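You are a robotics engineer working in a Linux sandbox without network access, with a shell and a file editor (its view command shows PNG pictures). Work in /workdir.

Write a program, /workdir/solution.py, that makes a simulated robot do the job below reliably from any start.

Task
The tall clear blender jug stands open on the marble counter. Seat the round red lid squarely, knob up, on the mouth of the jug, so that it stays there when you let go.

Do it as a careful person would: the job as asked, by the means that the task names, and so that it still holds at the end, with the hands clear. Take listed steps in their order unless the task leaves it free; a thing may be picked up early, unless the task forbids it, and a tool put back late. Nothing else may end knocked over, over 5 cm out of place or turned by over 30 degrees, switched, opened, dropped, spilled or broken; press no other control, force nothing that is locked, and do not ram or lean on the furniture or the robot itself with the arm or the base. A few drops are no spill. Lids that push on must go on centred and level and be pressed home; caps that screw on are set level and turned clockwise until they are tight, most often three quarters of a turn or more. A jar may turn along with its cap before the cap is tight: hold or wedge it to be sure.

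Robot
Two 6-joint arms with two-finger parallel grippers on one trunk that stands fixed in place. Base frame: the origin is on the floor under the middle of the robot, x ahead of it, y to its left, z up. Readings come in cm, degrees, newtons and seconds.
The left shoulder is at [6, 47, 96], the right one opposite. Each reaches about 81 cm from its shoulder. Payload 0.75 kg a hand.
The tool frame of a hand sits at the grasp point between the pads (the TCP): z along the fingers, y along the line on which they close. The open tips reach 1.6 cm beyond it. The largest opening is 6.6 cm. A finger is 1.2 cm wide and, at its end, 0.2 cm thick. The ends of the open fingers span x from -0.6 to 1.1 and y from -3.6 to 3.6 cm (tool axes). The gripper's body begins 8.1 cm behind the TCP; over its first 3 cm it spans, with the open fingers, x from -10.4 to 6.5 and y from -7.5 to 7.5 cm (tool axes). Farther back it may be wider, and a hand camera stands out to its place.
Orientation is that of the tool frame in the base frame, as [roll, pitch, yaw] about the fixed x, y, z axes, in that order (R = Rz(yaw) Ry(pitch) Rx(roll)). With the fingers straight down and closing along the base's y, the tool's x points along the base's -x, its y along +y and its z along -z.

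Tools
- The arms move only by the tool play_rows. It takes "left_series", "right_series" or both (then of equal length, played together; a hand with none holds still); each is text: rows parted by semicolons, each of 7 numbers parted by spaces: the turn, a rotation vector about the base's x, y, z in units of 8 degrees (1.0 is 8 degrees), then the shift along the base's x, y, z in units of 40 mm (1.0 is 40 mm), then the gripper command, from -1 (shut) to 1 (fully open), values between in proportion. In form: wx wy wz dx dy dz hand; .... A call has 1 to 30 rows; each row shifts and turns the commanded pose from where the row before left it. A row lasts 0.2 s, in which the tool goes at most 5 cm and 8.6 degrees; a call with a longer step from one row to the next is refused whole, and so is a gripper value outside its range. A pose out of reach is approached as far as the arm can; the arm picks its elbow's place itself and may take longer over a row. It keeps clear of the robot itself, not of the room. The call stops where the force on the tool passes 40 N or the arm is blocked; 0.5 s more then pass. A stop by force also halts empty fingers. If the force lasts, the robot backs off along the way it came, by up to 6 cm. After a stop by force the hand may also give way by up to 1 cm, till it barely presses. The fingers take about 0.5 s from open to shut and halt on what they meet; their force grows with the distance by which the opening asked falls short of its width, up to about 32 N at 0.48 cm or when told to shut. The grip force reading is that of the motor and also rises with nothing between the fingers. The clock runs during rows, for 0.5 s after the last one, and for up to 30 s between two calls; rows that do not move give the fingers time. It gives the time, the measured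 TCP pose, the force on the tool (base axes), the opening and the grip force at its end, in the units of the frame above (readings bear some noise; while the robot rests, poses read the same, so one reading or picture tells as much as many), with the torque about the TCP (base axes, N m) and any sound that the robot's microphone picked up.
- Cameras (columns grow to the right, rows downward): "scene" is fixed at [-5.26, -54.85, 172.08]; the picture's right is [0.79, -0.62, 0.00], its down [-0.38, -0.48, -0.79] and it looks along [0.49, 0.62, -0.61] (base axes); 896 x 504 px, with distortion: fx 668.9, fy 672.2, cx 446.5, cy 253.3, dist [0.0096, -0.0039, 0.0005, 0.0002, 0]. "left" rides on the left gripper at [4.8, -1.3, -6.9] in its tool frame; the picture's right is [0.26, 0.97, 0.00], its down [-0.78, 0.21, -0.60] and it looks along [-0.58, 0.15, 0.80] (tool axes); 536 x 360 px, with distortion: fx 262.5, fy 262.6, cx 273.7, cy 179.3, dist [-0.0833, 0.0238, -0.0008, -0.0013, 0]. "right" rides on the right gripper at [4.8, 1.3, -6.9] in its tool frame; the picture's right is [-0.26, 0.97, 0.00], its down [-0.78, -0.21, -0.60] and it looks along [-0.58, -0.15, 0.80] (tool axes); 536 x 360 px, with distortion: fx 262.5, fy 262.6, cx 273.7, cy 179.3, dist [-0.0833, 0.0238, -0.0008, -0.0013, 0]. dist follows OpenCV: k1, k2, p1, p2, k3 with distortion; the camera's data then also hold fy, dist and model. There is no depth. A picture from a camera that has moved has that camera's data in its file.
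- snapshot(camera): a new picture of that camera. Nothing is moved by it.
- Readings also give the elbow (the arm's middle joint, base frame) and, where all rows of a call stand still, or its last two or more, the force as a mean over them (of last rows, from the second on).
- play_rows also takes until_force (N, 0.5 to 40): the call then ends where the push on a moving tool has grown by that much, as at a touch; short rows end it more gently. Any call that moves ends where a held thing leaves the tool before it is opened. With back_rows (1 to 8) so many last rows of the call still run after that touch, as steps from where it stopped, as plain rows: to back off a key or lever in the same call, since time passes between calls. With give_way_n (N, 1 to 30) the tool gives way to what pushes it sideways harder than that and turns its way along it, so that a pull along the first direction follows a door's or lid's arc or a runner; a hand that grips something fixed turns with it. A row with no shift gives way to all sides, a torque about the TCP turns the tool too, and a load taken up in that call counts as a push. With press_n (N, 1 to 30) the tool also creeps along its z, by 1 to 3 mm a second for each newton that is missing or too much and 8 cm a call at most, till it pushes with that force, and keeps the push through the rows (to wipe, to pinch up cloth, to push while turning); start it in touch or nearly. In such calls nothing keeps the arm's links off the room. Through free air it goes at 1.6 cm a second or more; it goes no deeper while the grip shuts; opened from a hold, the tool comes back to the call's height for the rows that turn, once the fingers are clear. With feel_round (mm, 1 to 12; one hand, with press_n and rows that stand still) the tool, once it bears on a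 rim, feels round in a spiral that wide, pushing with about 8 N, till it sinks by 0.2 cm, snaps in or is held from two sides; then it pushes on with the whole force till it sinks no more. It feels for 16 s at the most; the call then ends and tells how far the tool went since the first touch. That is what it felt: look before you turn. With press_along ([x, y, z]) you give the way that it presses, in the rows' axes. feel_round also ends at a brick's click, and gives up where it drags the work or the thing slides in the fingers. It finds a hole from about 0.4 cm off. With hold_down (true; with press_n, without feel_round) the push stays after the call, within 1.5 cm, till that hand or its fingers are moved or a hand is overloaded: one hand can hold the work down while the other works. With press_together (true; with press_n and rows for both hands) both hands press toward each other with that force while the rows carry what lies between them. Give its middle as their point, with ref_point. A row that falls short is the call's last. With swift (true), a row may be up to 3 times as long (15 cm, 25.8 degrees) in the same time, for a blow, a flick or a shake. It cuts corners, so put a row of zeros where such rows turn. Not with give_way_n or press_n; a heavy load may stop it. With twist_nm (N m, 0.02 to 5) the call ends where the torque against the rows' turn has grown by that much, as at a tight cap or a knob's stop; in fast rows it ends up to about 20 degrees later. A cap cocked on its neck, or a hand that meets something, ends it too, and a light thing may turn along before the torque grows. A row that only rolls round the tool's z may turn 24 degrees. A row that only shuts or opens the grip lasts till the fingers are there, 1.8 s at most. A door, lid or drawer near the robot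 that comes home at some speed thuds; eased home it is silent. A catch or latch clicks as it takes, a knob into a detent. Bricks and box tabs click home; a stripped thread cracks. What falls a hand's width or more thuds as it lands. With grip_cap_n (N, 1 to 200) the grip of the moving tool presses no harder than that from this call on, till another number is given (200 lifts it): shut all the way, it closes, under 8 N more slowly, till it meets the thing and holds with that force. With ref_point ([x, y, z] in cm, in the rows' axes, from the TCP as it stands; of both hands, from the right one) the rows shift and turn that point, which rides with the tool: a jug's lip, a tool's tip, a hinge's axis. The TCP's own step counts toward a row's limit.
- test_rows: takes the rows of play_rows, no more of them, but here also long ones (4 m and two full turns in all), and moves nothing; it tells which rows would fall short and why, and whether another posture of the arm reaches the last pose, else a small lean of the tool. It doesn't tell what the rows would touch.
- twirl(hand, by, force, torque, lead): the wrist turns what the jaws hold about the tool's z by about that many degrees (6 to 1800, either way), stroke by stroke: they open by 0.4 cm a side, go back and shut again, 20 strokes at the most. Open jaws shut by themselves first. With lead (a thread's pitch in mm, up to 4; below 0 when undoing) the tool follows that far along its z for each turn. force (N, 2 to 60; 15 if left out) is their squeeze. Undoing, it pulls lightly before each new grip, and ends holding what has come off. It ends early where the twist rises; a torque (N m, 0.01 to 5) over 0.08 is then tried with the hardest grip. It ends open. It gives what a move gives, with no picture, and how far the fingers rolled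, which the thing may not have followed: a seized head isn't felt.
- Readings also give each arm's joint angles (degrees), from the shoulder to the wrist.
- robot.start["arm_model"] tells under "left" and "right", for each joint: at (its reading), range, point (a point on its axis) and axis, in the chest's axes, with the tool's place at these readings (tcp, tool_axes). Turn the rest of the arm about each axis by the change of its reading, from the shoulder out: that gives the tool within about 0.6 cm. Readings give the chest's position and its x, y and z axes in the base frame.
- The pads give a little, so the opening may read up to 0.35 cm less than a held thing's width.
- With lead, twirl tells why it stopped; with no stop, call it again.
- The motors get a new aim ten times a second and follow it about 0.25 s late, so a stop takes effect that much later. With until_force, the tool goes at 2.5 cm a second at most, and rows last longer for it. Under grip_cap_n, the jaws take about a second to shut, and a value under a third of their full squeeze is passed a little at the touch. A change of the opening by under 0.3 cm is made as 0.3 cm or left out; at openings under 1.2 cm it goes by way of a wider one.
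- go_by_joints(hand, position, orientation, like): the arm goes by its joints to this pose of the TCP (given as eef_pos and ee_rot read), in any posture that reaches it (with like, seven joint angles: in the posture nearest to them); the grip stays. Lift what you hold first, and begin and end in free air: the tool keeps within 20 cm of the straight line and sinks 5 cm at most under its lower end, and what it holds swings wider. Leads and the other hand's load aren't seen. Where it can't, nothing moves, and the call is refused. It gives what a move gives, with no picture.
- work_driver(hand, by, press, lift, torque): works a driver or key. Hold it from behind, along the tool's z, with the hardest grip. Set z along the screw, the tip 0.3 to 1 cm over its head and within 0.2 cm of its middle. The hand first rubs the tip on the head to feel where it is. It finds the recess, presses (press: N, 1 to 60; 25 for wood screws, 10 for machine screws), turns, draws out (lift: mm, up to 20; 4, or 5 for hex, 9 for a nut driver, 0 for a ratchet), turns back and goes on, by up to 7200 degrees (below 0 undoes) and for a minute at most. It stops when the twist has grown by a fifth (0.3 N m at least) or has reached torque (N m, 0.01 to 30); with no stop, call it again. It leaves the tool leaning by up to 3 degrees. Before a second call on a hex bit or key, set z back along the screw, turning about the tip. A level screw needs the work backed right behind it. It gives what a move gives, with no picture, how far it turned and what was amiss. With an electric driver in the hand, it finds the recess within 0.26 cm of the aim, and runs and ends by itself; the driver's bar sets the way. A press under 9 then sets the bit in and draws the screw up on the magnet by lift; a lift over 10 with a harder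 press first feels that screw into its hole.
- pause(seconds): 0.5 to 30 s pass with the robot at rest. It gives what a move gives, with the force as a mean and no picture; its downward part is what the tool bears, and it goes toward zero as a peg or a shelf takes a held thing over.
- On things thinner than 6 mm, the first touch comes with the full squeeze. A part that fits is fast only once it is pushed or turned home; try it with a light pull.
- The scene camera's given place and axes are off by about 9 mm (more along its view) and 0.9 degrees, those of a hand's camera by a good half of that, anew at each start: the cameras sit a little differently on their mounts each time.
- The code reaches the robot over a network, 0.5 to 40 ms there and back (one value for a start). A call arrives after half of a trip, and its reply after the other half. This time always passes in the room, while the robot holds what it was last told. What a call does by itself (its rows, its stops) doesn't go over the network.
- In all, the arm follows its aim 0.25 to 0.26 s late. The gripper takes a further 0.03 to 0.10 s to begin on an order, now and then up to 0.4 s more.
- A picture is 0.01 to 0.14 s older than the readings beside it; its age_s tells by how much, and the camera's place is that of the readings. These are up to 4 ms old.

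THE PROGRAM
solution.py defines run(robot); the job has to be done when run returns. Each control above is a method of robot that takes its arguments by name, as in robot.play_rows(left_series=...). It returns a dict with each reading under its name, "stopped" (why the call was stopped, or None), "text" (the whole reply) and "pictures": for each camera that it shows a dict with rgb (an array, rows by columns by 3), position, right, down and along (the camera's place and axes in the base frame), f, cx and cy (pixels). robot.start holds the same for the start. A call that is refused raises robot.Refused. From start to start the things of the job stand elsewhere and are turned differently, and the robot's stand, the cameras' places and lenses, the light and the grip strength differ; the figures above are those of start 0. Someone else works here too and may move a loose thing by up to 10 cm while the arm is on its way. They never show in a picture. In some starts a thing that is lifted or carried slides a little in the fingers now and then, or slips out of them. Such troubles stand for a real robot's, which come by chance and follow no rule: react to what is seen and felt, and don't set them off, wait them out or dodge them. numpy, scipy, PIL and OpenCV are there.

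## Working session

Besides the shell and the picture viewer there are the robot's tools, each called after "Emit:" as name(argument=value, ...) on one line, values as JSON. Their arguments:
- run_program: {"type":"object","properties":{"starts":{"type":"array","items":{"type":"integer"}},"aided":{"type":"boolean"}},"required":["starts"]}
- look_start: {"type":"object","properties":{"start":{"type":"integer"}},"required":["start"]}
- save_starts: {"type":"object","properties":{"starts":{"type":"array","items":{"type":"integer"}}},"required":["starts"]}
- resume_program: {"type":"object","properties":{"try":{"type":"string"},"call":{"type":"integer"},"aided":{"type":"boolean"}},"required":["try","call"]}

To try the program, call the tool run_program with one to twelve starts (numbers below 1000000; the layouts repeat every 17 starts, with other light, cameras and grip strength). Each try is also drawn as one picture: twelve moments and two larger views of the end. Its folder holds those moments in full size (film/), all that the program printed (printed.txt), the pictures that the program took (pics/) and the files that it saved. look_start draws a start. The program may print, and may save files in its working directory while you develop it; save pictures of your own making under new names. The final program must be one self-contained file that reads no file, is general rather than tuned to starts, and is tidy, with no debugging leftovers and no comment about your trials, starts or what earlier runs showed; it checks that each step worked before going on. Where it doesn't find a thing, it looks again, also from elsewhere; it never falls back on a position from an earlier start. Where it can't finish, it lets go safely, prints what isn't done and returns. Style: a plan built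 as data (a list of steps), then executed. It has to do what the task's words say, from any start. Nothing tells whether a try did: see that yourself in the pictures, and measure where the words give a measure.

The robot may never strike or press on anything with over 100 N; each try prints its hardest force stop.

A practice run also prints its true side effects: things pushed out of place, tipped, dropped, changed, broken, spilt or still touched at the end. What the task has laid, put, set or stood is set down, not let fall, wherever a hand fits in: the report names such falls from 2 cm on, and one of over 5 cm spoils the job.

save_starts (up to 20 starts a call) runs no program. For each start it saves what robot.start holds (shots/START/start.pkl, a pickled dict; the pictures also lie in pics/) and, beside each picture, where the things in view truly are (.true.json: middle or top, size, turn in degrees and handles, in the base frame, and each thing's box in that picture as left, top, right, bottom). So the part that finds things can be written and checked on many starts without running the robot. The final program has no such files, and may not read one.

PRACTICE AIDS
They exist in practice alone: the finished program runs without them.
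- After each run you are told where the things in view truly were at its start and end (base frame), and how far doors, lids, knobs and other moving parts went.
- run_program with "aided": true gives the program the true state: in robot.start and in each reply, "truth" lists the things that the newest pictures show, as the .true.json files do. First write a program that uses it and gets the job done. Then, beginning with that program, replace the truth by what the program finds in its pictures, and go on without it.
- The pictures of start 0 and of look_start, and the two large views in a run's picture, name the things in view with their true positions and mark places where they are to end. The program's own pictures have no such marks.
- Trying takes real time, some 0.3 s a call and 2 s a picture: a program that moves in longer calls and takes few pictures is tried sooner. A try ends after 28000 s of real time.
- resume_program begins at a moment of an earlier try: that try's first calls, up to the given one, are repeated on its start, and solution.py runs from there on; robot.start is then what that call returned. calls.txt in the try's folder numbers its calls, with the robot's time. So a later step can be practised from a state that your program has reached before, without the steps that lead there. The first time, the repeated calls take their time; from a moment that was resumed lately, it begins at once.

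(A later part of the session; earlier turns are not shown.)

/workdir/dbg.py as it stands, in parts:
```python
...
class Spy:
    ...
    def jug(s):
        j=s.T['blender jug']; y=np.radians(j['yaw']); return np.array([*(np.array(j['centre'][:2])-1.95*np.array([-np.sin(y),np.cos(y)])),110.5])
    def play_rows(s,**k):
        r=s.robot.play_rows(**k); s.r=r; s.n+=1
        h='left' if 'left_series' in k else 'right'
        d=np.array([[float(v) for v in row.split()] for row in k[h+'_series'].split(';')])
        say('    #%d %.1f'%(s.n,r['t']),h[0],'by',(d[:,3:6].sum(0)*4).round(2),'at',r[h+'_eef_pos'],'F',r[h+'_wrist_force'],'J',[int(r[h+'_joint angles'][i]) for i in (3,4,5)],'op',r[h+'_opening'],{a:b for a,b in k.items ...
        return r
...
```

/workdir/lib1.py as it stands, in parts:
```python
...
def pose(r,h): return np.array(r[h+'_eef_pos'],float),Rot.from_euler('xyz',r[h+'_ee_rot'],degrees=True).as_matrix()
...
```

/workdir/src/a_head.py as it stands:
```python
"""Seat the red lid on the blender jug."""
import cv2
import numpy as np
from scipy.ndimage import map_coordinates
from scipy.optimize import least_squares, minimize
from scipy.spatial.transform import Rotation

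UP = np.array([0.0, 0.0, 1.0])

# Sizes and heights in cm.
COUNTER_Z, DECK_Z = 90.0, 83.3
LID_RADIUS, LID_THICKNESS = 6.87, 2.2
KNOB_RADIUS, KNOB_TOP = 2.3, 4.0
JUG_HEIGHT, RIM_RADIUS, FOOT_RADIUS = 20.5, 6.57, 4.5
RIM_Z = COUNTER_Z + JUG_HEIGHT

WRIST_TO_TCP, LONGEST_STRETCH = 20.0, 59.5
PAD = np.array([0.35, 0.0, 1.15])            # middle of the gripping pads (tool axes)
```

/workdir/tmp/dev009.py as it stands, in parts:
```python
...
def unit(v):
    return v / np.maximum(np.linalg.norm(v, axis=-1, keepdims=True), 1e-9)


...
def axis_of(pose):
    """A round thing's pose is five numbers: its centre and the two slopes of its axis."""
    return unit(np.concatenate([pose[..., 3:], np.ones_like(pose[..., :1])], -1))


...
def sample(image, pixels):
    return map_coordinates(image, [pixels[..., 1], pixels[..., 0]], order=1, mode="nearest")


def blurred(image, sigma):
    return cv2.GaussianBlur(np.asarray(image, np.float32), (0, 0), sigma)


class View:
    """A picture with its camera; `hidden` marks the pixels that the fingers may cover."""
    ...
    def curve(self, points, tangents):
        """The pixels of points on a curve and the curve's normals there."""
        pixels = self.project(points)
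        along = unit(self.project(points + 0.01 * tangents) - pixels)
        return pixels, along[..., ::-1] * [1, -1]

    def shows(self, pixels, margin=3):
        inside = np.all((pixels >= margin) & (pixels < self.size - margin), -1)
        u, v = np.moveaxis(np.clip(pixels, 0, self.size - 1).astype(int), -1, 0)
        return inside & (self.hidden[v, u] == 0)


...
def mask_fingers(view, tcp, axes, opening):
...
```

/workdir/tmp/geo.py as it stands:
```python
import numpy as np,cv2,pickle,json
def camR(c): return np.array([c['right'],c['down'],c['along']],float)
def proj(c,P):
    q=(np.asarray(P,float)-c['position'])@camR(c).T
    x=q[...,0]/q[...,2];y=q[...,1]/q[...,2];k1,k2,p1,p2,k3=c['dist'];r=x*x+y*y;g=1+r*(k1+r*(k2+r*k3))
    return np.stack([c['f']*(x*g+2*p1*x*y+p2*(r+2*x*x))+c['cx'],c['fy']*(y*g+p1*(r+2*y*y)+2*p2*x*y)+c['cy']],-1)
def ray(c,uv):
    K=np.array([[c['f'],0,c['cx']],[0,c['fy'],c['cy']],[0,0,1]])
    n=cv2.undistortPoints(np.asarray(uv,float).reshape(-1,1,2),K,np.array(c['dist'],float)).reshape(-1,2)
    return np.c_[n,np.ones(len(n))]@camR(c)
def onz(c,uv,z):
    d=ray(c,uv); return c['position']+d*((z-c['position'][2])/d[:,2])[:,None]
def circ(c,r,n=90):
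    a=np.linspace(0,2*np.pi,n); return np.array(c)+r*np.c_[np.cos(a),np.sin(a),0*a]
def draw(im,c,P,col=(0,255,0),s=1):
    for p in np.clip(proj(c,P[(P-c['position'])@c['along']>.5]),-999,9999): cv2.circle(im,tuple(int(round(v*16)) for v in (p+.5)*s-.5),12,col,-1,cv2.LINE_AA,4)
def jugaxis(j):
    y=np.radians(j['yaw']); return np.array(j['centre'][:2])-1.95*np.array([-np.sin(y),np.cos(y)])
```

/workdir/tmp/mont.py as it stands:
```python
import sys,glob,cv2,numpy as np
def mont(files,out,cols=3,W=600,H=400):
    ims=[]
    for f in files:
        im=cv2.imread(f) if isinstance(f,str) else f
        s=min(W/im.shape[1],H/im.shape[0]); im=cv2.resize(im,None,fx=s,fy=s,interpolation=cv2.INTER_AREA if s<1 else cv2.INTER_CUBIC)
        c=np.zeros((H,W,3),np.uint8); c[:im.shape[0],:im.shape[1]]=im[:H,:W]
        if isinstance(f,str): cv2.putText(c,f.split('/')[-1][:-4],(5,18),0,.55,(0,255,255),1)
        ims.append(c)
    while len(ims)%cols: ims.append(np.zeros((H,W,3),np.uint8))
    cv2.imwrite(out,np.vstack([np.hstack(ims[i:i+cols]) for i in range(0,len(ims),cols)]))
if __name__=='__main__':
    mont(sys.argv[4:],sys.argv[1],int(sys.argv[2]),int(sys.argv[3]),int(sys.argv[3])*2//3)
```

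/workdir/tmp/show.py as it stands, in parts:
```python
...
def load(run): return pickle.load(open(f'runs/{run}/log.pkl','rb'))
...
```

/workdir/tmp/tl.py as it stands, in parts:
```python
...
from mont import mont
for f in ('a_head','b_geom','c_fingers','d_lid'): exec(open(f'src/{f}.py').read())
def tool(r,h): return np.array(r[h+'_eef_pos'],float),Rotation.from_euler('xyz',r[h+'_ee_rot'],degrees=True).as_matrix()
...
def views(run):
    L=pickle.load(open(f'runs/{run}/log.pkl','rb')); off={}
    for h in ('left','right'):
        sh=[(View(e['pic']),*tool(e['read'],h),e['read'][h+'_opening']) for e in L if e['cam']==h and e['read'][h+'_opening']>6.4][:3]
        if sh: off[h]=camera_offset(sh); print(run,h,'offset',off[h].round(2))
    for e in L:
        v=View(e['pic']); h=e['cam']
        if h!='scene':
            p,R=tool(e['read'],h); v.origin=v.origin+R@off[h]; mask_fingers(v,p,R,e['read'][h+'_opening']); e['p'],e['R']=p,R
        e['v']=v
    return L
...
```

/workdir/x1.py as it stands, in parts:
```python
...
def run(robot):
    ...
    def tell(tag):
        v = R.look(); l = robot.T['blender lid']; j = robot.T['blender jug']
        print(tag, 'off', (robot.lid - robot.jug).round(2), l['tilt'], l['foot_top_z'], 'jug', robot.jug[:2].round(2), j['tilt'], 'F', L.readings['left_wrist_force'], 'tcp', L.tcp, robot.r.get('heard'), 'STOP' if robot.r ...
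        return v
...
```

View /workdir/tmp/m.png

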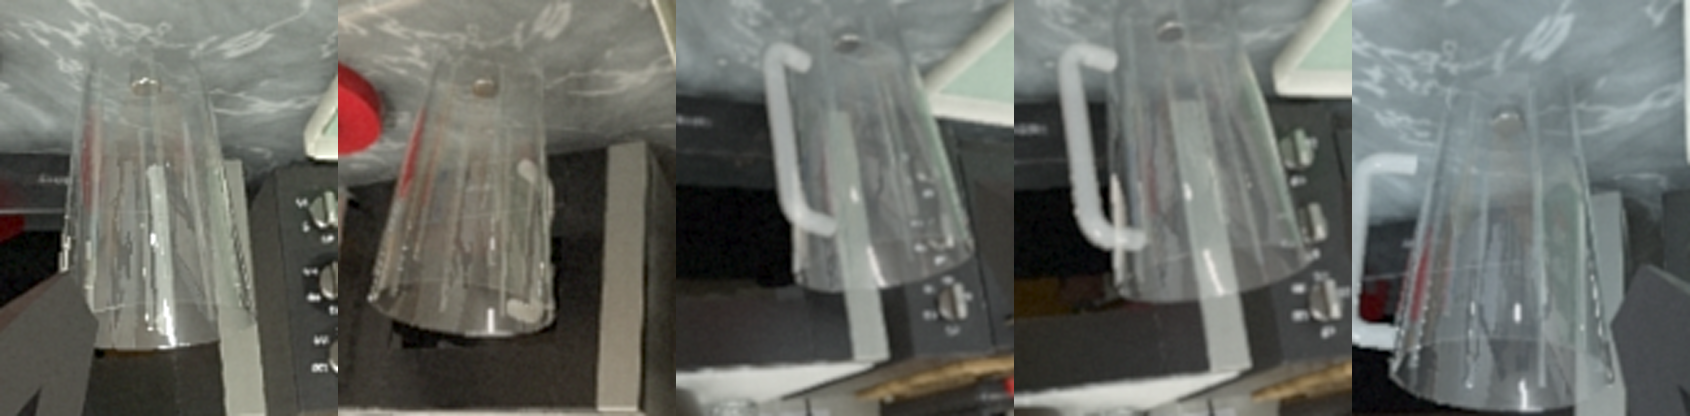

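```bash
cd /workdir && cat > src/e_jug.py <<'E'

# ------------------------------------------------------------- seeing the jug

def jug_outline(view, pose, rim_count, side_count):
    """Pixels and outward normals along the rim, then down the two sides of the jug, and for each
    the part it belongs to: 0 near rim, 1 far rim, 2 and 3 the sides. The pose is the rim's."""
    centre, axis = pose[..., None, :3], axis_of(pose)[..., None, :]
    sight = view.origin - centre
    above = (sight * axis).sum(-1, keepdims=True)
    near = unit(sight - above * axis)
    across = np.cross(axis, near)
    angles = ((np.arange(rim_count) + 0.5) / rim_count - 0.25)[:, None] * 2 * np.pi
    radial = np.cos(angles) * near + np.sin(angles) * across
    points, tangents = [centre + RIM_RADIUS * radial], [np.cross(axis, radial)]
    grazing = np.clip((RIM_RADIUS + TAPER * above) / (sight * near).sum(-1, keepdims=True), -0.99, 0.99)
    depths = np.linspace(0.5, 0.8 * JUG_HEIGHT, side_count)[:, None]
    for side in (1, -1):
        radial = grazing * near + side * np.sqrt(1 - grazing ** 2) * across
        down = -axis - TAPER * radial
        points.append(centre + RIM_RADIUS * radial + depths * down)
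        tangents.append(np.broadcast_to(-side * down, points[-1].shape))
    pixels, normals = view.curve(np.concatenate(points, -2), np.concatenate(tangents, -2))
    return pixels, normals, np.repeat(range(4), [rim_count // 2] * 2 + [side_count] * 2)


def line_maps(view):
    """For each of twelve directions, how clearly a faint edge or line runs through each pixel."""
    shade = view.rgb.mean(2)
    y, x = np.mgrid[-10:11, -10:11]
    maps = []
    for angle in np.arange(12) * np.pi / 12:
        across, along = x * np.cos(angle) + y * np.sin(angle), y * np.cos(angle) - x * np.sin(angle)
        bell = np.exp(-across ** 2 / 2 - along ** 2 / 24)
        bell /= bell.sum()
        ridge = (1 - across ** 2) * bell
        strength = np.hypot(cv2.filter2D(shade, -1, across * bell), cv2.filter2D(shade, -1, ridge - ridge.sum() * bell))
        maps.append(strength / (strength + FAINT))
    return np.array(maps) - np.mean(maps, 0)


def jug_scores(view, maps, poses, rim_count, side_count):
    pixels, normals, parts = jug_outline(view, poses, rim_count, side_count)
    direction = np.round(np.arctan2(normals[..., 1], normals[..., 0]) * 12 / np.pi).astype(int) % 12
    u, v = np.moveaxis(np.clip(np.round(pixels), 0, view.size - 1).astype(int), -1, 0)
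    shown = view.shows(pixels)
    clarity = maps[direction, v, u] * shown
    means = np.stack([clarity[..., parts == k].sum(-1) / (0.3 * (parts == k).sum() + 0.7 * shown[..., parts == k].sum(-1))
                      for k in range(4)], -1)
    return means
E
sed -i 's/^JUG_HEIGHT, RIM_RADIUS, FOOT_RADIUS = .*/JUG_HEIGHT, RIM_RADIUS, TAPER = 20.5, 6.6, 0.1/' src/a_head.py
cat > tmp/jt.py <<'E'
import sys,pickle,time,glob
sys.path.insert(0,'tmp')
from geo import jugaxis
from mont import mont
exec(''.join(open(f'src/{n}.py').read() for n in ('a_head','b_geom','c_fingers','d_lid','e_jug','f_arm')))
FAINT=1.5
def offsets(run):
    o={}
    for l in open(f'runs/{run}/trace.txt'):
        w=l.replace('[',' ').replace(']',' ').split()
        if len(w)>4 and w[1]=='offset': o[w[0]]=np.array([float(x) for x in w[2:5]])
    return o
def views(run,tags=None):
    o=offsets(run)
    for i,e in enumerate(pickle.load(open(f'runs/{run}/log.pkl','rb'))):
        if tags and e['tag'] not in tags: continue
        v=View(e['pic']); c=e['cam']
        if c!='scene':
            r=e['read']; A=Rotation.from_euler('xyz',r[c+'_ee_rot'],degrees=True).as_matrix()
            v.origin=v.origin+A@o.get(c,np.zeros(3)); mask_fingers(v,np.array(r[c+'_eef_pos']),A,r[c+'_opening'])
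        v.i,v.e,v.run,v.cam,v.tag=i,e,run,c,e['tag']
        t=e['truth']; v.jug=np.r_[jugaxis(t['blender jug']),110.5,0,0] if 'blender jug' in t else None
        v.lid=np.r_[np.array(t['blender lid']['centre'])-[0,0,2],0,0] if 'blender lid' in t else None
        yield v
def dots(im,px,col,k=1):
    for p in px.reshape(-1,2): cv2.circle(im,(int((p[0]+.5)*k*16-8),int((p[1]+.5)*k*16-8)),16,col,-1,cv2.LINE_AA,4)
def crop(v,pose,poses=(),size=400,gamma=.7,n=(40,10)):
    px=jug_outline(v,pose,*n)[0]; lo=np.maximum(px.min(0),0); hi=np.minimum(px.max(0),v.size); m=(lo+hi)/2; h=max(hi-lo)/2+12; k=size/(2*h)
    M=np.array([[k,0,-(m[0]-h)*k+.5*k-.5],[0,k,-(m[1]-h)*k+.5*k-.5]])
    im=cv2.warpAffine((255*(v.rgb[:,:,::-1]/255)**gamma).astype(np.uint8),M,(size,size),flags=cv2.INTER_CUBIC)
    for p,c in zip([pose,*poses],((0,255,0),(0,0,255),(255,0,0))):
        dots(im,jug_outline(v,p,*n)[0]-(m-h),c,k)
    return im
def grid(ims,cols):
    ims=list(ims)+[np.zeros_like(ims[0])]*(-len(ims)%cols)
    cv2.imwrite('tmp/m.png',np.vstack([np.hstack(ims[i:i+cols]) for i in range(0,len(ims),cols)]))
E
cat > tmp/j1.py <<'E'
exec(open('tmp/jt.py').read())
from scipy.ndimage import maximum_filter
ims=[]
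rng=np.random.default_rng(0)
for run in ('009_start3','009_start9'):
    for v in views(run,('survey','jug')):
        if v.jug is None: continue
        t=time.time(); maps=line_maps(v); t1=time.time()-t
        wide=np.array([cv2.dilate(m,np.ones((5,5),np.uint8)) for m in maps]); soft=np.array([blurred(m,.8) for m in maps])
        P=v.jug+rng.uniform(-1,1,(40000,5))*[5,5,5,.1,.1]
        s=jug_scores(v,wide,P,24,6); s=s.mean(1)+s.min(1)
        P=P[np.argsort(-s)[:60]]
        for sd in (.5,.4,.3,.2,.15,.1,.07,.05):
            Q=P[:,None]+rng.normal(size=(len(P),40,5))*sd*[1,1,1,.06,.06]; Q[:,0]=P
            s=jug_scores(v,soft,Q,48,12); m=s.mean(-1)+s.min(-1); P=Q[np.arange(len(P)),m.argmax(1)]; best=m.max(1)
        p=P[best.argmax()]
        print(run,v.i,v.cam,(p-v.jug)[:3].round(2),np.degrees(p[3:]).round(1),jug_scores(v,soft,p,48,12).round(2),'%.2f %.1f'%(t1,time.time()-t))
        ims.append(crop(v,p,size=320))
grid(ims,6)
E
python3 tmp/j1.py
```

```text
009_start3 2 right [1.7  3.94 5.69] [ 4.7 -6.8] [0.09 0.14 0.09 0.31] 0.21 1.1
009_start3 3 right [-3.5   5.46  5.87] [ 7.6 -2.2] [0.14 0.13 0.15 0.27] 0.19 0.9
009_start3 4 left [ 3.8  -6.08 -3.47] [-0.4  4.3] [0.06 0.13 0.22 0.21] 0.19 1.1
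009_start3 5 right [ 6.07 -2.13 -2.15] [7.  0.9] [0.13 0.13 0.17 0.19] 0.18 0.8
009_start3 6 scene [ 5.13  1.85 -1.83] [-2.5 -1.9] [0.13 0.12 0.13 0.24] 0.36 1.2
009_start3 21 right [ 2.34  1.06 -1.64] [ 1.9 -3.1] [0.12 0.12 0.24 0.21] 0.20 0.9
009_start9 2 right [-3.48 -1.5   3.69] [10.7  4.8] [0.2  0.21 0.05 0.17] 0.20 1.1
009_start9 3 right [-2.47  4.59  1.99] [6.6 4.5] [0.13 0.16 0.12 0.13] 0.18 0.8
009_start9 4 left [ 2.01 -1.93  1.11] [-2.6  4.1] [0.11 0.13 0.25 0.2 ] 0.18 1.0
009_start9 5 right [ 4.29 -5.09  4.08] [-0.3  0.5] [0.15 0.14 0.04 0.  ] 0.19 0.9
009_start9 6 scene [-0.16  0.19 -1.85] [ 5.7 -3. ] [0.2  0.11 0.11 0.23] 0.37 1.2
009_start9 20 right [ 0.14  1.26 -0.4 ] [ 3.4 -2.4] [0.12 0.14 0.14 0.18] 0.17 0.8
```

View /workdir/tmp/m.png

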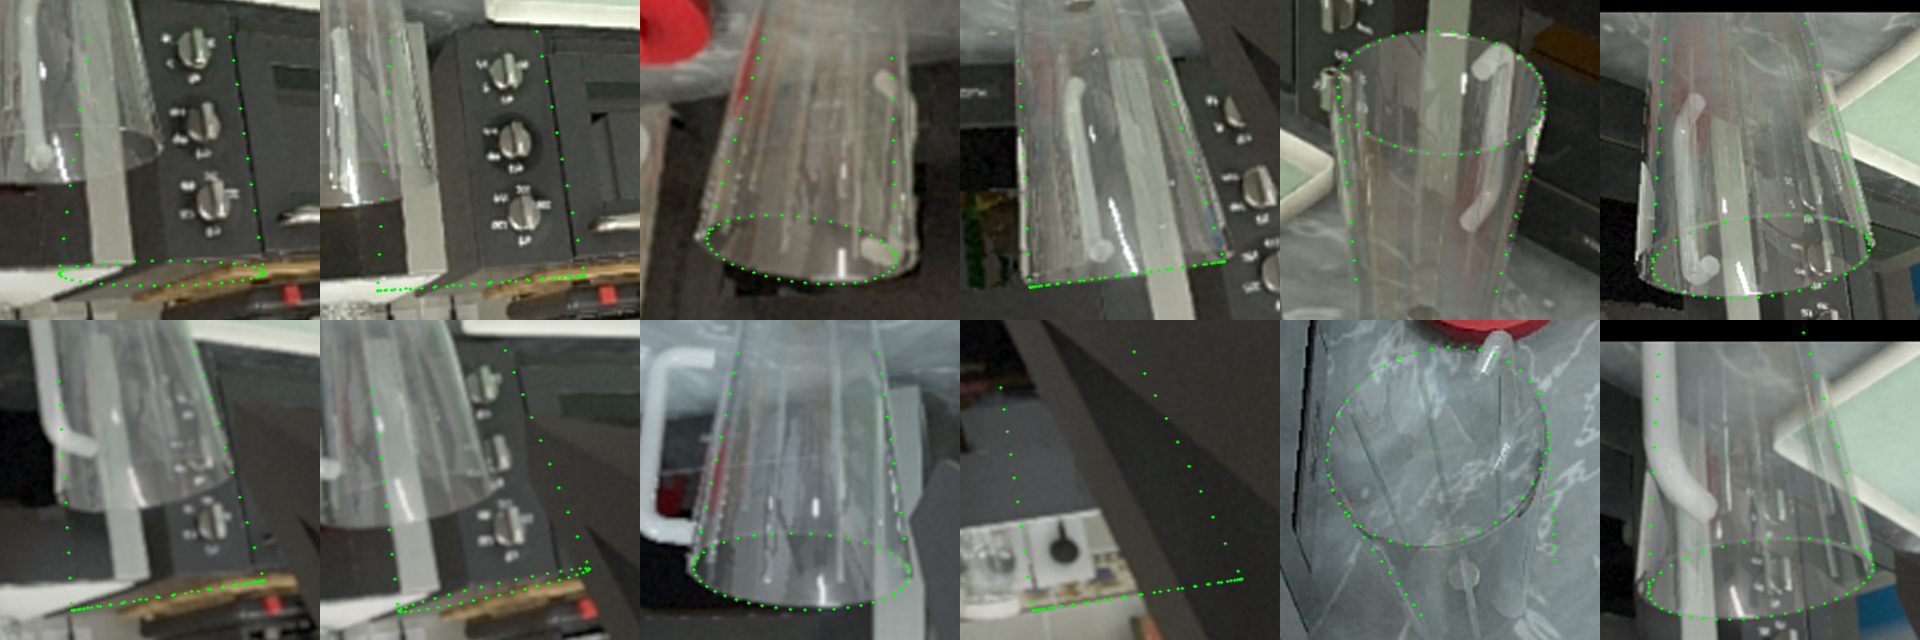

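```bash
cd /workdir && cat >> tmp/jt.py <<'E'
import json
def start_views(cam,rng=range(60)):
    for s in rng:
        st=pickle.load(open(f'shots/{s}/start.pkl','rb')); v=View(st['pictures'][cam])
        T=json.load(open(sorted(glob.glob(f'shots/{s%17 if False else s}/pics/*scene*.true.json'))[0])); T=T if isinstance(T,list) else T['things']
        T={t['name']:t for t in T}
        v.jug=np.r_[jugaxis(T['blender jug']),110.5,0,0] if 'blender jug' in T else None
        v.run,v.i,v.cam=s,0,cam
        if cam!='scene':
            A=Rotation.from_euler('xyz',st[cam+'_ee_rot'],degrees=True).as_matrix(); mask_fingers(v,np.array(st[cam+'_eef_pos']),A,6.6)
        yield v
def refine(v,soft,P,sds,w,score,n=(48,12),rng=np.random.default_rng(0)):
    for sd in sds:
        Q=P[:,None]+rng.normal(size=(len(P),30,5))*sd*np.array(w); Q[:,0]=P
        m=score(jug_scores(v,soft,Q,*n),Q); P=Q[np.arange(len(P)),m.argmax(1)]; best=m.max(1)
    return P,best
E
cat > tmp/j2.py <<'E'
exec(open('tmp/jt.py').read())
FAINT=float(sys.argv[1])
ims=[];res=[]
G=np.stack(np.meshgrid(np.arange(22,66,.5),np.arange(-25,35,.5),[109.5,111.5],[0],[0]),-1).reshape(-1,5)
score=lambda s,Q:(s@[.35,.35,.15,.15])+.5*s[...,:2].min(-1)-.01*((Q[...,2]-110.5)/1.5)**2
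for v in start_views('scene',range(0,60,1)):
    if v.jug is None: print(v.run,'hidden'); continue
    t=time.time(); maps=line_maps(v)
    wide=np.array([cv2.dilate(m,np.ones((3,3),np.uint8)) for m in maps]); soft=np.array([blurred(m,.6) for m in maps])
    s=score(jug_scores(v,wide,G,32,6),G); P=G[np.argsort(-s)[:50]]
    P,b=refine(v,soft,P,(.4,.3,.2,.1),[1,1,1,0,0],score)
    p=P[b.argmax()]; far=np.linalg.norm(P[:,:2]-p[:2],axis=1)>4
    e=(p-v.jug)[:3]; res.append((v.run,np.linalg.norm(e[:2]),b.max(),b[far].max() if far.any() else 0))
    if res[-1][1]>3.5: ims.append(crop(v,v.jug,size=240)); ims.append(crop(v,p,size=240))
print(' '.join('%d:%.1f/%.2f/%.2f'%r for r in res)); print(sum(r[1]<3.5 for r in res),len(res),time.time()-t)
grid(ims[:32],8)
E
python3 tmp/j2.py 0.8
```

```text
0:37.9/0.15/0.14 1:30.7/0.22/0.17 2:19.8/0.18/0.17 3:17.5/0.16/0.14 4:1.9/0.15/0.14 5:14.5/0.16/0.15 6:0.6/0.18/0.15 7:1.1/0.18/0.15 8:1.9/0.17/0.14 9:14.5/0.17/0.17 10:22.7/0.13/0.13 11:25.7/0.17/0.16 12:20.1/0.21/0.19 13:28.4/0.23/0.20 14:1.3/0.13/0.12 15:35.8/0.21/0.17 16:29.4/0.22/0.17 17:27.6/0.16/0.15 18:1.9/0.15/0.14 19:23.3/0.23/0.20 20:20.7/0.15/0.15 21:19.2/0.23/0.19 22:2.3/0.18/0.14 23:10.4/0.16/0.15 24:1.2/0.18/0.18 25:32.8/0.13/0.12 26:20.7/0.15/0.15 27:41.9/0.14/0.14 28:31.6/0.16/0.15 29:19.6/0.16/0.16 30:32.3/0.20/0.19 31:34.9/0.15/0.14 32:26.5/0.19/0.18 33:25.7/0.19/0.19 34:27.8/0.21/0.19 35:23.6/0.24/0.23 36:41.4/0.19/0.19 37:25.6/0.20/0.18 38:30.4/0.17/0.17 39:0.2/0.14/0.14 40:2.9/0.21/0.16 41:31.5/0.22/0.17 42:27.2/0.14/0.14 43:19.5/0.19/0.16 44:2.6/0.16/0.16 45:5.1/0.14/0.12 46:21.7/0.17/0.17 47:1.9/0.16/0.14 48:21.1/0.14/0.14 49:21.6/0.16/0.14 50:22.2/0.13/0.13 51:25.7/0.16/0.15 52:31.9/0.23/0.18 53:10.8/0.15/0.14 54:12.6/0.15/0.14 55:35.5/0.16/0.15 56:37.0/0.17/0.17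 57:17.9/0.14/0.14 58:23.2/0.14/0.13 59:8.5/0.14/0.13
12 60 0.654991626739502
```

View /workdir/tmp/m.png

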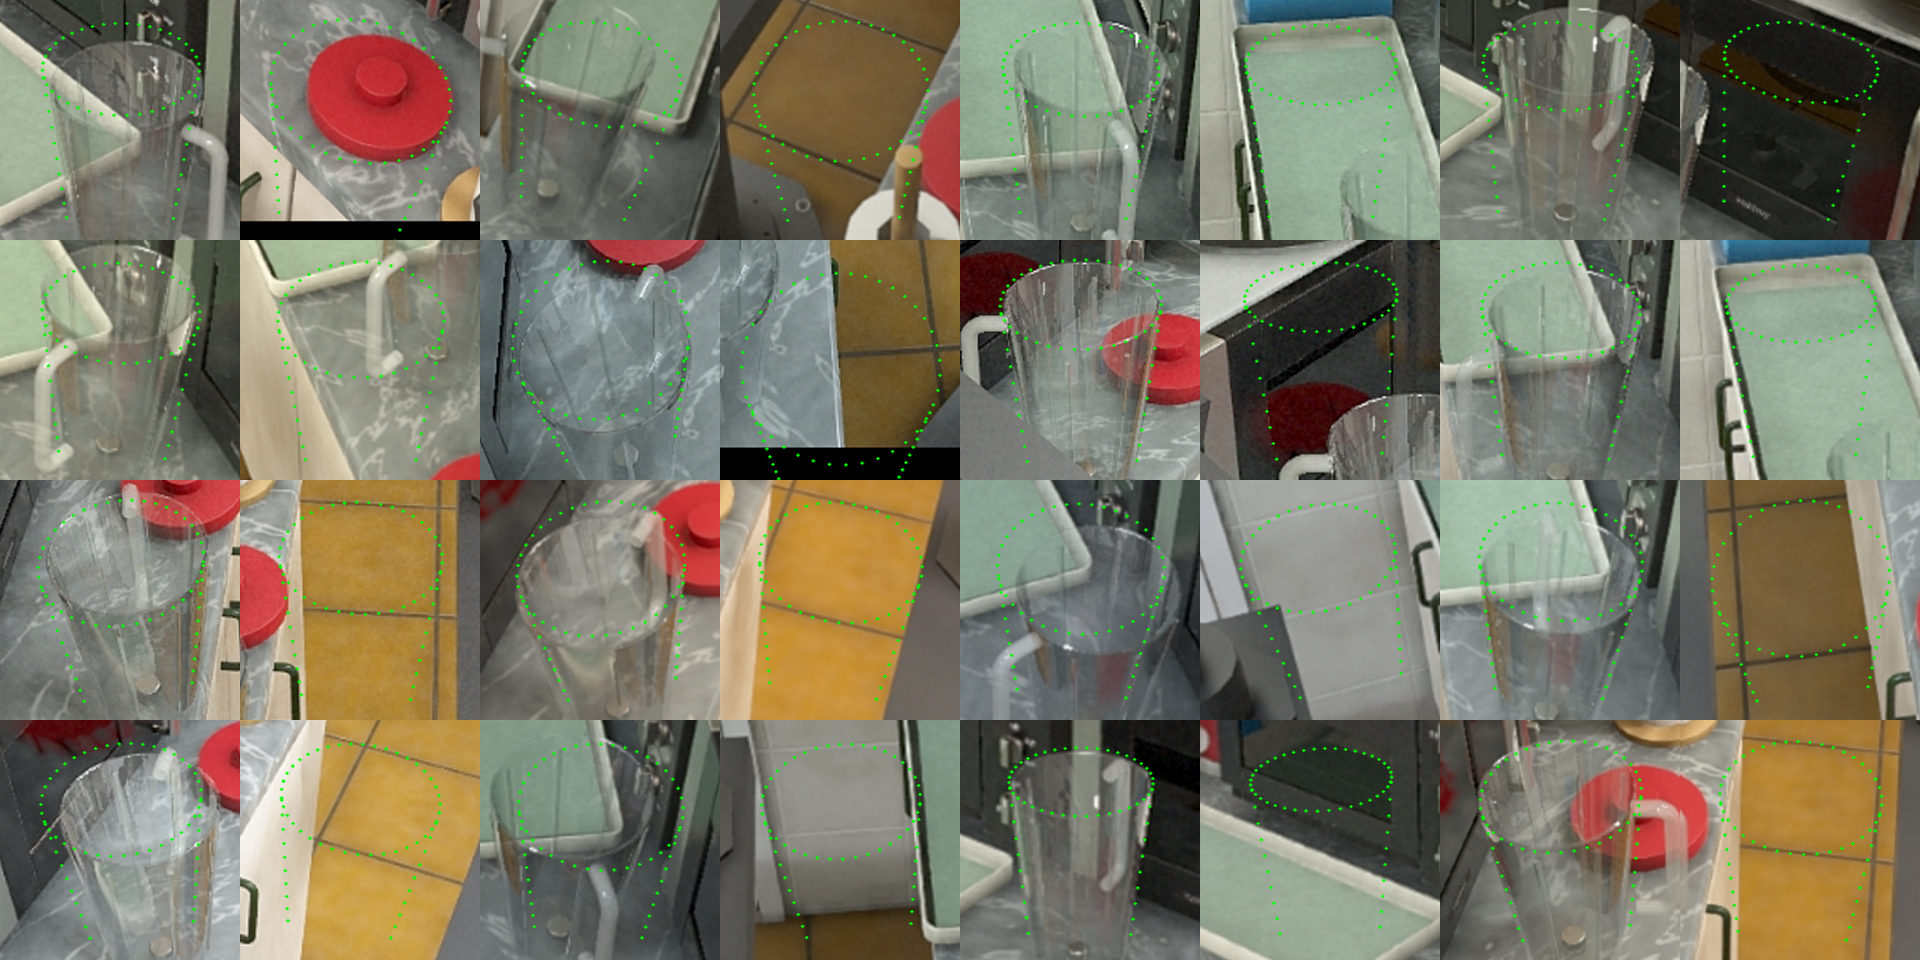

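```bash
cd /workdir && cat >> tmp/jt.py <<'E'
def strengths(view,N=16,sn=1.0,st=4.0):
    shade = view.rgb.mean(2)
    y, x = np.mgrid[-10:11, -10:11]
    maps = []
    for angle in np.arange(N) * np.pi / N:
        across, along = (x * np.cos(angle) + y * np.sin(angle))/sn, y * np.cos(angle) - x * np.sin(angle)
        bell = np.exp(-across ** 2 / 2 - along ** 2 / (2*st*st))
        bell /= bell.sum()
        ridge = (1 - across ** 2) * bell
        maps.append(np.hypot(cv2.filter2D(shade, -1, np.float32(across * bell)), cv2.filter2D(shade, -1, np.float32(ridge - ridge.sum() * bell))))
    return np.array(maps)
def evidence(R,faint=.5,p=4,win=5,span=3):
    N=len(R)
    near=np.array([cv2.dilate(r,np.ones((win,win),np.uint8)) for r in R])
    top=np.max([np.roll(near,k,0) for k in range(-span,span+1)],0)
    return (R/(top+1e-6))**p*R**2/(R**2+faint**2)
def point_ev(view,maps,poses,n):
    pixels, normals, parts = jug_outline(view, poses, *n); N=len(maps)
    direction = np.round(np.arctan2(normals[..., 1], normals[..., 0]) * N / np.pi).astype(int) % N
    u, v = np.moveaxis(np.clip(np.round(pixels), 0, view.size - 1).astype(int), -1, 0)
    return maps[direction, v, u]*view.shows(pixels), parts
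E
cat > tmp/j3.py <<'E'
exec(open('tmp/jt.py').read())
import itertools
G=np.stack(np.meshgrid(np.arange(22,66,.4),np.arange(-25,35,.4),[109,110.5,112],[0],[0]),-1).reshape(-1,5)
cfgs=[dict(faint=.5,p=4,win=5,span=3),dict(faint=.5,p=2,win=5,span=3),dict(faint=1,p=2,win=5,span=3),dict(faint=.5,p=2,win=3,span=3),dict(faint=.5,p=2,win=5,span=1),dict(faint=.5,p=4,win=3,span=2)]
res={i:[] for i in range(len(cfgs))}
rng=np.random.default_rng(0)
def sc(v,m,P,n):
    e,parts=point_ev(v,m,P,n); return .75*e[...,parts<2].mean(-1)+.25*e[...,parts>=2].mean(-1)
for v in start_views('scene',range(0,60,2)):
    R=strengths(v)
    pixels, normals, parts = jug_outline(v, G, 24, 4); N=16
    direction = np.round(np.arctan2(normals[..., 1], normals[..., 0]) * N / np.pi).astype(int) % N
    u, w = np.moveaxis(np.clip(np.round(pixels), 0, v.size - 1).astype(int), -1, 0); sh=v.shows(pixels)
    for i,c in enumerate(cfgs):
        m=evidence(R,**c); wide=np.array([cv2.dilate(k,np.ones((3,3),np.uint8)) for k in m])
        s=(wide[direction,w,u]*sh).mean(-1); P=G[np.argsort(-s)[:100]]
        for sd in (.4,.3,.2,.1,.1):
            Q=P[:,None]+rng.normal(size=(len(P),16,5))*sd*np.array([1,1,1,0,0]); Q[:,0]=P
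            k=sc(v,m,Q,(64,12)); P=Q[np.arange(len(P)),k.argmax(1)]; b=k.max(1)
        ok=np.linalg.norm(P[:,:2]-v.jug[:2],axis=1)<3.5
        res[i].append((b[ok].max() if ok.any() else 0,b[~ok].max() if (~ok).any() else 0))
for i,c in enumerate(cfgs):
    r=np.array(res[i]); print(c,(r[:,0]>r[:,1]).sum(),len(r),'true',np.percentile(r[:,0],[10,25,50,75]).round(2),'false',np.percentile(r[:,1],[25,50,75,100]).round(2))
E
time python3 tmp/j3.py
```

```text
{'faint': 0.5, 'p': 4, 'win': 5, 'span': 3} 27 30 true [0.37 0.4  0.43 0.45] false [0.28 0.31 0.39 0.53]
{'faint': 0.5, 'p': 2, 'win': 5, 'span': 3} 30 30 true [0.54 0.56 0.58 0.6 ] false [0.41 0.44 0.52 0.6 ]
{'faint': 1, 'p': 2, 'win': 5, 'span': 3} 28 30 true [0.53 0.56 0.57 0.59] false [0.41 0.44 0.55 0.6 ]
{'faint': 0.5, 'p': 2, 'win': 3, 'span': 3} 29 30 true [0.62 0.65 0.66 0.68] false [0.48 0.54 0.65 0.75]
{'faint': 0.5, 'p': 2, 'win': 5, 'span': 1} 28 30 true [0.57 0.59 0.61 0.63] false [0.46 0.49 0.59 0.72]
{'faint': 0.5, 'p': 4, 'win': 3, 'span': 2} 28 30 true [0.48 0.51 0.53 0.55] false [0.36 0.39 0.47 0.64]
real	1m12.738s
user	1m7.480s
sys	0m5.381s
```

```bash
cd /workdir && cat > tmp/j4.py <<'E'
exec(open('tmp/jt.py').read())
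G=np.stack(np.meshgrid(np.arange(22,66,.4),np.arange(-25,35,.4),[109,110.5,112],[0],[0]),-1).reshape(-1,5)
rng=np.random.default_rng(0); res=[]; ims=[]
def sc(v,m,P,n):
    e,parts=point_ev(v,m,P,n); return .75*e[...,parts<2].mean(-1)+.25*e[...,parts>=2].mean(-1)
for v in start_views('scene',range(0,60)):
    m=evidence(strengths(v),faint=.5,p=2,win=5,span=3); wide=np.array([cv2.dilate(k,np.ones((3,3),np.uint8)) for k in m])
    s=point_ev(v,wide,G,(24,4))[0].mean(-1); P=G[np.argsort(-s)[:100]]
    for sd in (.4,.3,.2,.1,.1):
        Q=P[:,None]+rng.normal(size=(len(P),16,5))*sd*np.array([1,1,1,0,0]); Q[:,0]=P
        k=sc(v,m,Q,(64,12)); P=Q[np.arange(len(P)),k.argmax(1)]; b=k.max(1)
    ok=np.linalg.norm(P[:,:2]-v.jug[:2],axis=1)<3.5
    t,f=(b*ok).argmax(),(b*~ok).argmax(); res.append((v.run,(b*ok)[t],(b*~ok)[f],*(P[t]-v.jug)[:3]))
    ims.append((b[t]*ok[t]-b[f]*~ok[f],crop(v,P[t] if ok[t] else v.jug,size=200),crop(v,P[f],size=200)))
r=np.array(res); print((r[:,1]>r[:,2]).sum(),r[:,3:].mean(0),r[:,3:].std(0)); o=np.argsort(r[:,1]-r[:,2])[:15]; print(r[o,:3].round(2).tolist())
grid([x for i in o for x in ims[i][1:]],10)
E
time python3 tmp/j4.py
```

```text
57 [ 1.00839691  0.59460476 -1.12427361] [1.16029364 1.55963932 1.11377859]
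[[51.0, 0.54, 0.55], [1.0, 0.51, 0.52], [48.0, 0.56, 0.56], [45.0, 0.59, 0.59], [44.0, 0.58, 0.58], [20.0, 0.58, 0.58], [5.0, 0.55, 0.55], [22.0, 0.69, 0.69], [43.0, 0.53, 0.53], [42.0, 0.56, 0.55], [50.0, 0.59, 0.58], [53.0, 0.49, 0.48], [54.0, 0.58, 0.56], [18.0, 0.61, 0.59], [31.0, 0.51, 0.49]]
real	1m19.880s
user	1m9.807s
sys	0m10.199s
```

View /workdir/tmp/m.png

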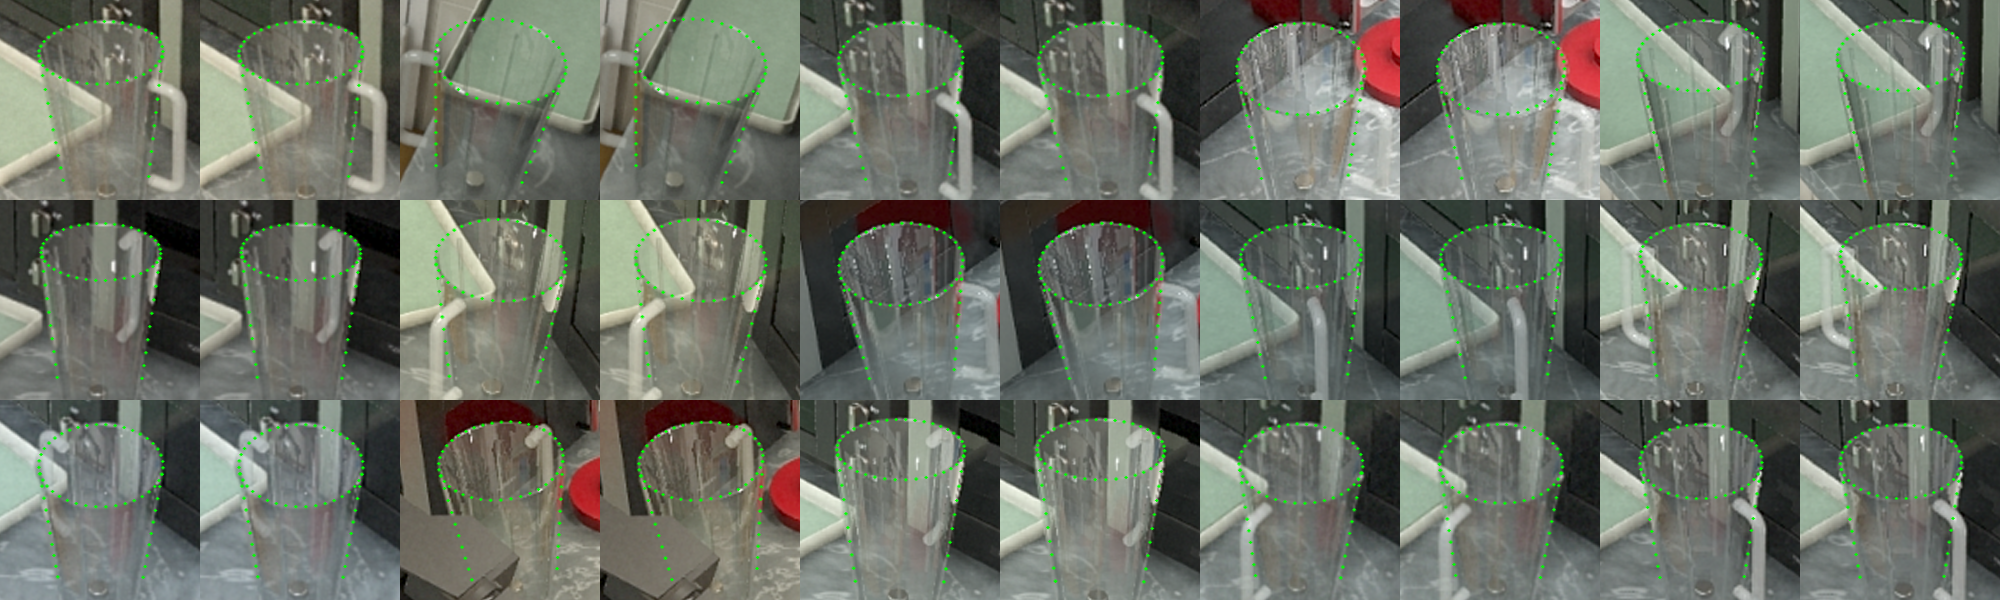

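```bash
cd /workdir && cat > src/e_jug.py <<'E'

# ------------------------------------------------------------- seeing the jug

def jug_outline(view, pose, rim_count, side_count):
    """Pixels and outward normals round the rim (near half first), then down the jug's two sides.
    A jug's pose is that of its rim."""
    centre, axis = pose[..., None, :3], axis_of(pose)[..., None, :]
    sight = view.origin - centre
    above = (sight * axis).sum(-1, keepdims=True)
    near = unit(sight - above * axis)
    across = np.cross(axis, near)
    angles = ((np.arange(rim_count) + 0.5) / rim_count - 0.25)[:, None] * 2 * np.pi
    radial = np.cos(angles) * near + np.sin(angles) * across
    points, tangents = [centre + RIM_RADIUS * radial], [np.cross(axis, radial)]
    grazing = np.clip((RIM_RADIUS + TAPER * above) / (sight * near).sum(-1, keepdims=True), -0.99, 0.99)
    depths = np.linspace(0.5, 0.8 * JUG_HEIGHT, side_count)[:, None]
    for side in (1, -1):
        radial = grazing * near + side * np.sqrt(1 - grazing ** 2) * across
        down = -axis - TAPER * radial
        points.append(centre + RIM_RADIUS * radial + depths * down)
        tangents.append(np.broadcast_to(-side * down, points[-1].shape))
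    return view.curve(np.concatenate(points, -2), np.concatenate(tangents, -2))


def line_maps(view):
    """For each direction and pixel, from 0 to 1, whether a line or edge runs there.
    A faint line counts as much as a bold one, for the jug is clear."""
    shade = view.rgb.mean(2)
    y, x = np.mgrid[-10:11, -10:11]
    strength = []
    for angle in np.arange(DIRECTIONS) * np.pi / DIRECTIONS:
        across, along = x * np.cos(angle) + y * np.sin(angle), y * np.cos(angle) - x * np.sin(angle)
        bell = np.exp(-across ** 2 / 2 - along ** 2 / 32)
        bell /= bell.sum()
        edge, ridge = across * bell, (1 - across ** 2) * bell
        strength.append(np.hypot(cv2.filter2D(shade, -1, edge), cv2.filter2D(shade, -1, ridge - ridge.sum() * bell)))
    strength = np.array(strength)
    rival = maximum_filter(strength, (7, 5, 5), mode=("wrap", "nearest", "nearest"))
    return (strength / (rival + 1e-6)) ** 2 * strength ** 2 / (strength ** 2 + 0.25)


def outline_support(view, maps, poses, rim_count, side_count):
    """How well the line maps bear out each point of a jug's outline, and which points show."""
    pixels, normals = jug_outline(view, poses, rim_count, side_count)
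    direction = np.round(np.arctan2(normals[..., 1], normals[..., 0]) * DIRECTIONS / np.pi).astype(int)
    u, v = np.moveaxis(np.clip(np.round(pixels), 0, view.size - 1).astype(int), -1, 0)
    return maps[direction % DIRECTIONS, v, u], view.shows(pixels)


def search_jug(view, expected, spread, count):
    """The best fitting jug within `spread` of the expected pose, and its score."""
    random = np.random.default_rng(0)
    maps = line_maps(view)

    def scores(maps, poses, *counts):
        support, shown = outline_support(view, maps, poses, *counts)
        return np.where(shown, support, CHANCE).mean(-1)

    lenient = maximum_filter(maps, (1, 5, 5))
    poses = expected + random.uniform(-1, 1, (count, 5)) * spread
    rough = np.concatenate([scores(lenient, part, 24, 4) for part in np.array_split(poses, count // 10000)])
    poses = poses[np.argsort(-rough)[:300]]
    step = np.minimum(spread, [1, 1, 1, 0.06, 0.06])
    for size in (0.6, 0.5, 0.4, 0.3, 0.3, 0.2, 0.2, 0.15, 0.1, 0.1, 0.07, 0.05):
        trials = poses[:, None] + random.normal(size=(len(poses), 24, 5)) * size * step
        trials[:, 0] = poses
        score = scores(maps, trials, 64, 10)
        order = np.argsort(-score.max(1))[:max(len(poses) * 2 // 3, 10)]
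        poses = trials[order, score.argmax(1)[order]]
    return poses[0], score.max()
E
sed -i 's/^from scipy.ndimage import .*/from scipy.ndimage import map_coordinates, maximum_filter/; s/^JUG_HEIGHT, RIM_RADIUS, TAPER = .*/JUG_HEIGHT, RIM_RADIUS, TAPER = 20.5, 6.5, 0.1\nDIRECTIONS, CHANCE = 16, 0.25/' src/a_head.py
cat > tmp/j5.py <<'E'
exec(open('tmp/jt.py').read())
ims=[];rib=[]
for run in ('009_start3','009_start9'):
    for v in views(run,('jug','pre')):
        t=time.time(); p,s=search_jug(v,v.jug+[2,-3,0,0,0],np.array([10,10,3.5,.11,.11]),150000)
        print(run,v.i,(p-v.jug)[:3].round(2),np.degrees(p[3:]).round(1),'%.2f %.1f'%(s,time.time()-t))
        ims.append(crop(v,p,size=400))
        px,nm=jug_outline(v,p,240,80); st=np.arange(-8,8.1,.25)
        r=sample(v.rgb.mean(2),px[None]+st[:,None,None]*nm[None]); r=cv2.resize(np.clip(255*(r/200)**.7,0,255).astype(np.uint8),None,fx=4,fy=2); r[64:66,::16]=255
        rib.append(cv2.cvtColor(r,cv2.COLOR_GRAY2BGR))
cv2.imwrite('tmp/m.png',np.vstack([np.hstack(ims)]+rib))
E
python3 tmp/j5.py
```

```text
009_start3 21 [ 0.31 -1.03 -0.65] [ 4.5 -2.1] 0.60 1.6
009_start3 32 [ 0.73 -0.81 -0.86] [ 4.6 -2.2] 0.57 1.6
009_start9 20 [-0.04  0.13 -0.16] [ 5.7 -3.9] 0.63 1.5
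009_start9 32 [-0.19  0.13 -0.09] [ 5.6 -3.8] 0.60 1.6
```

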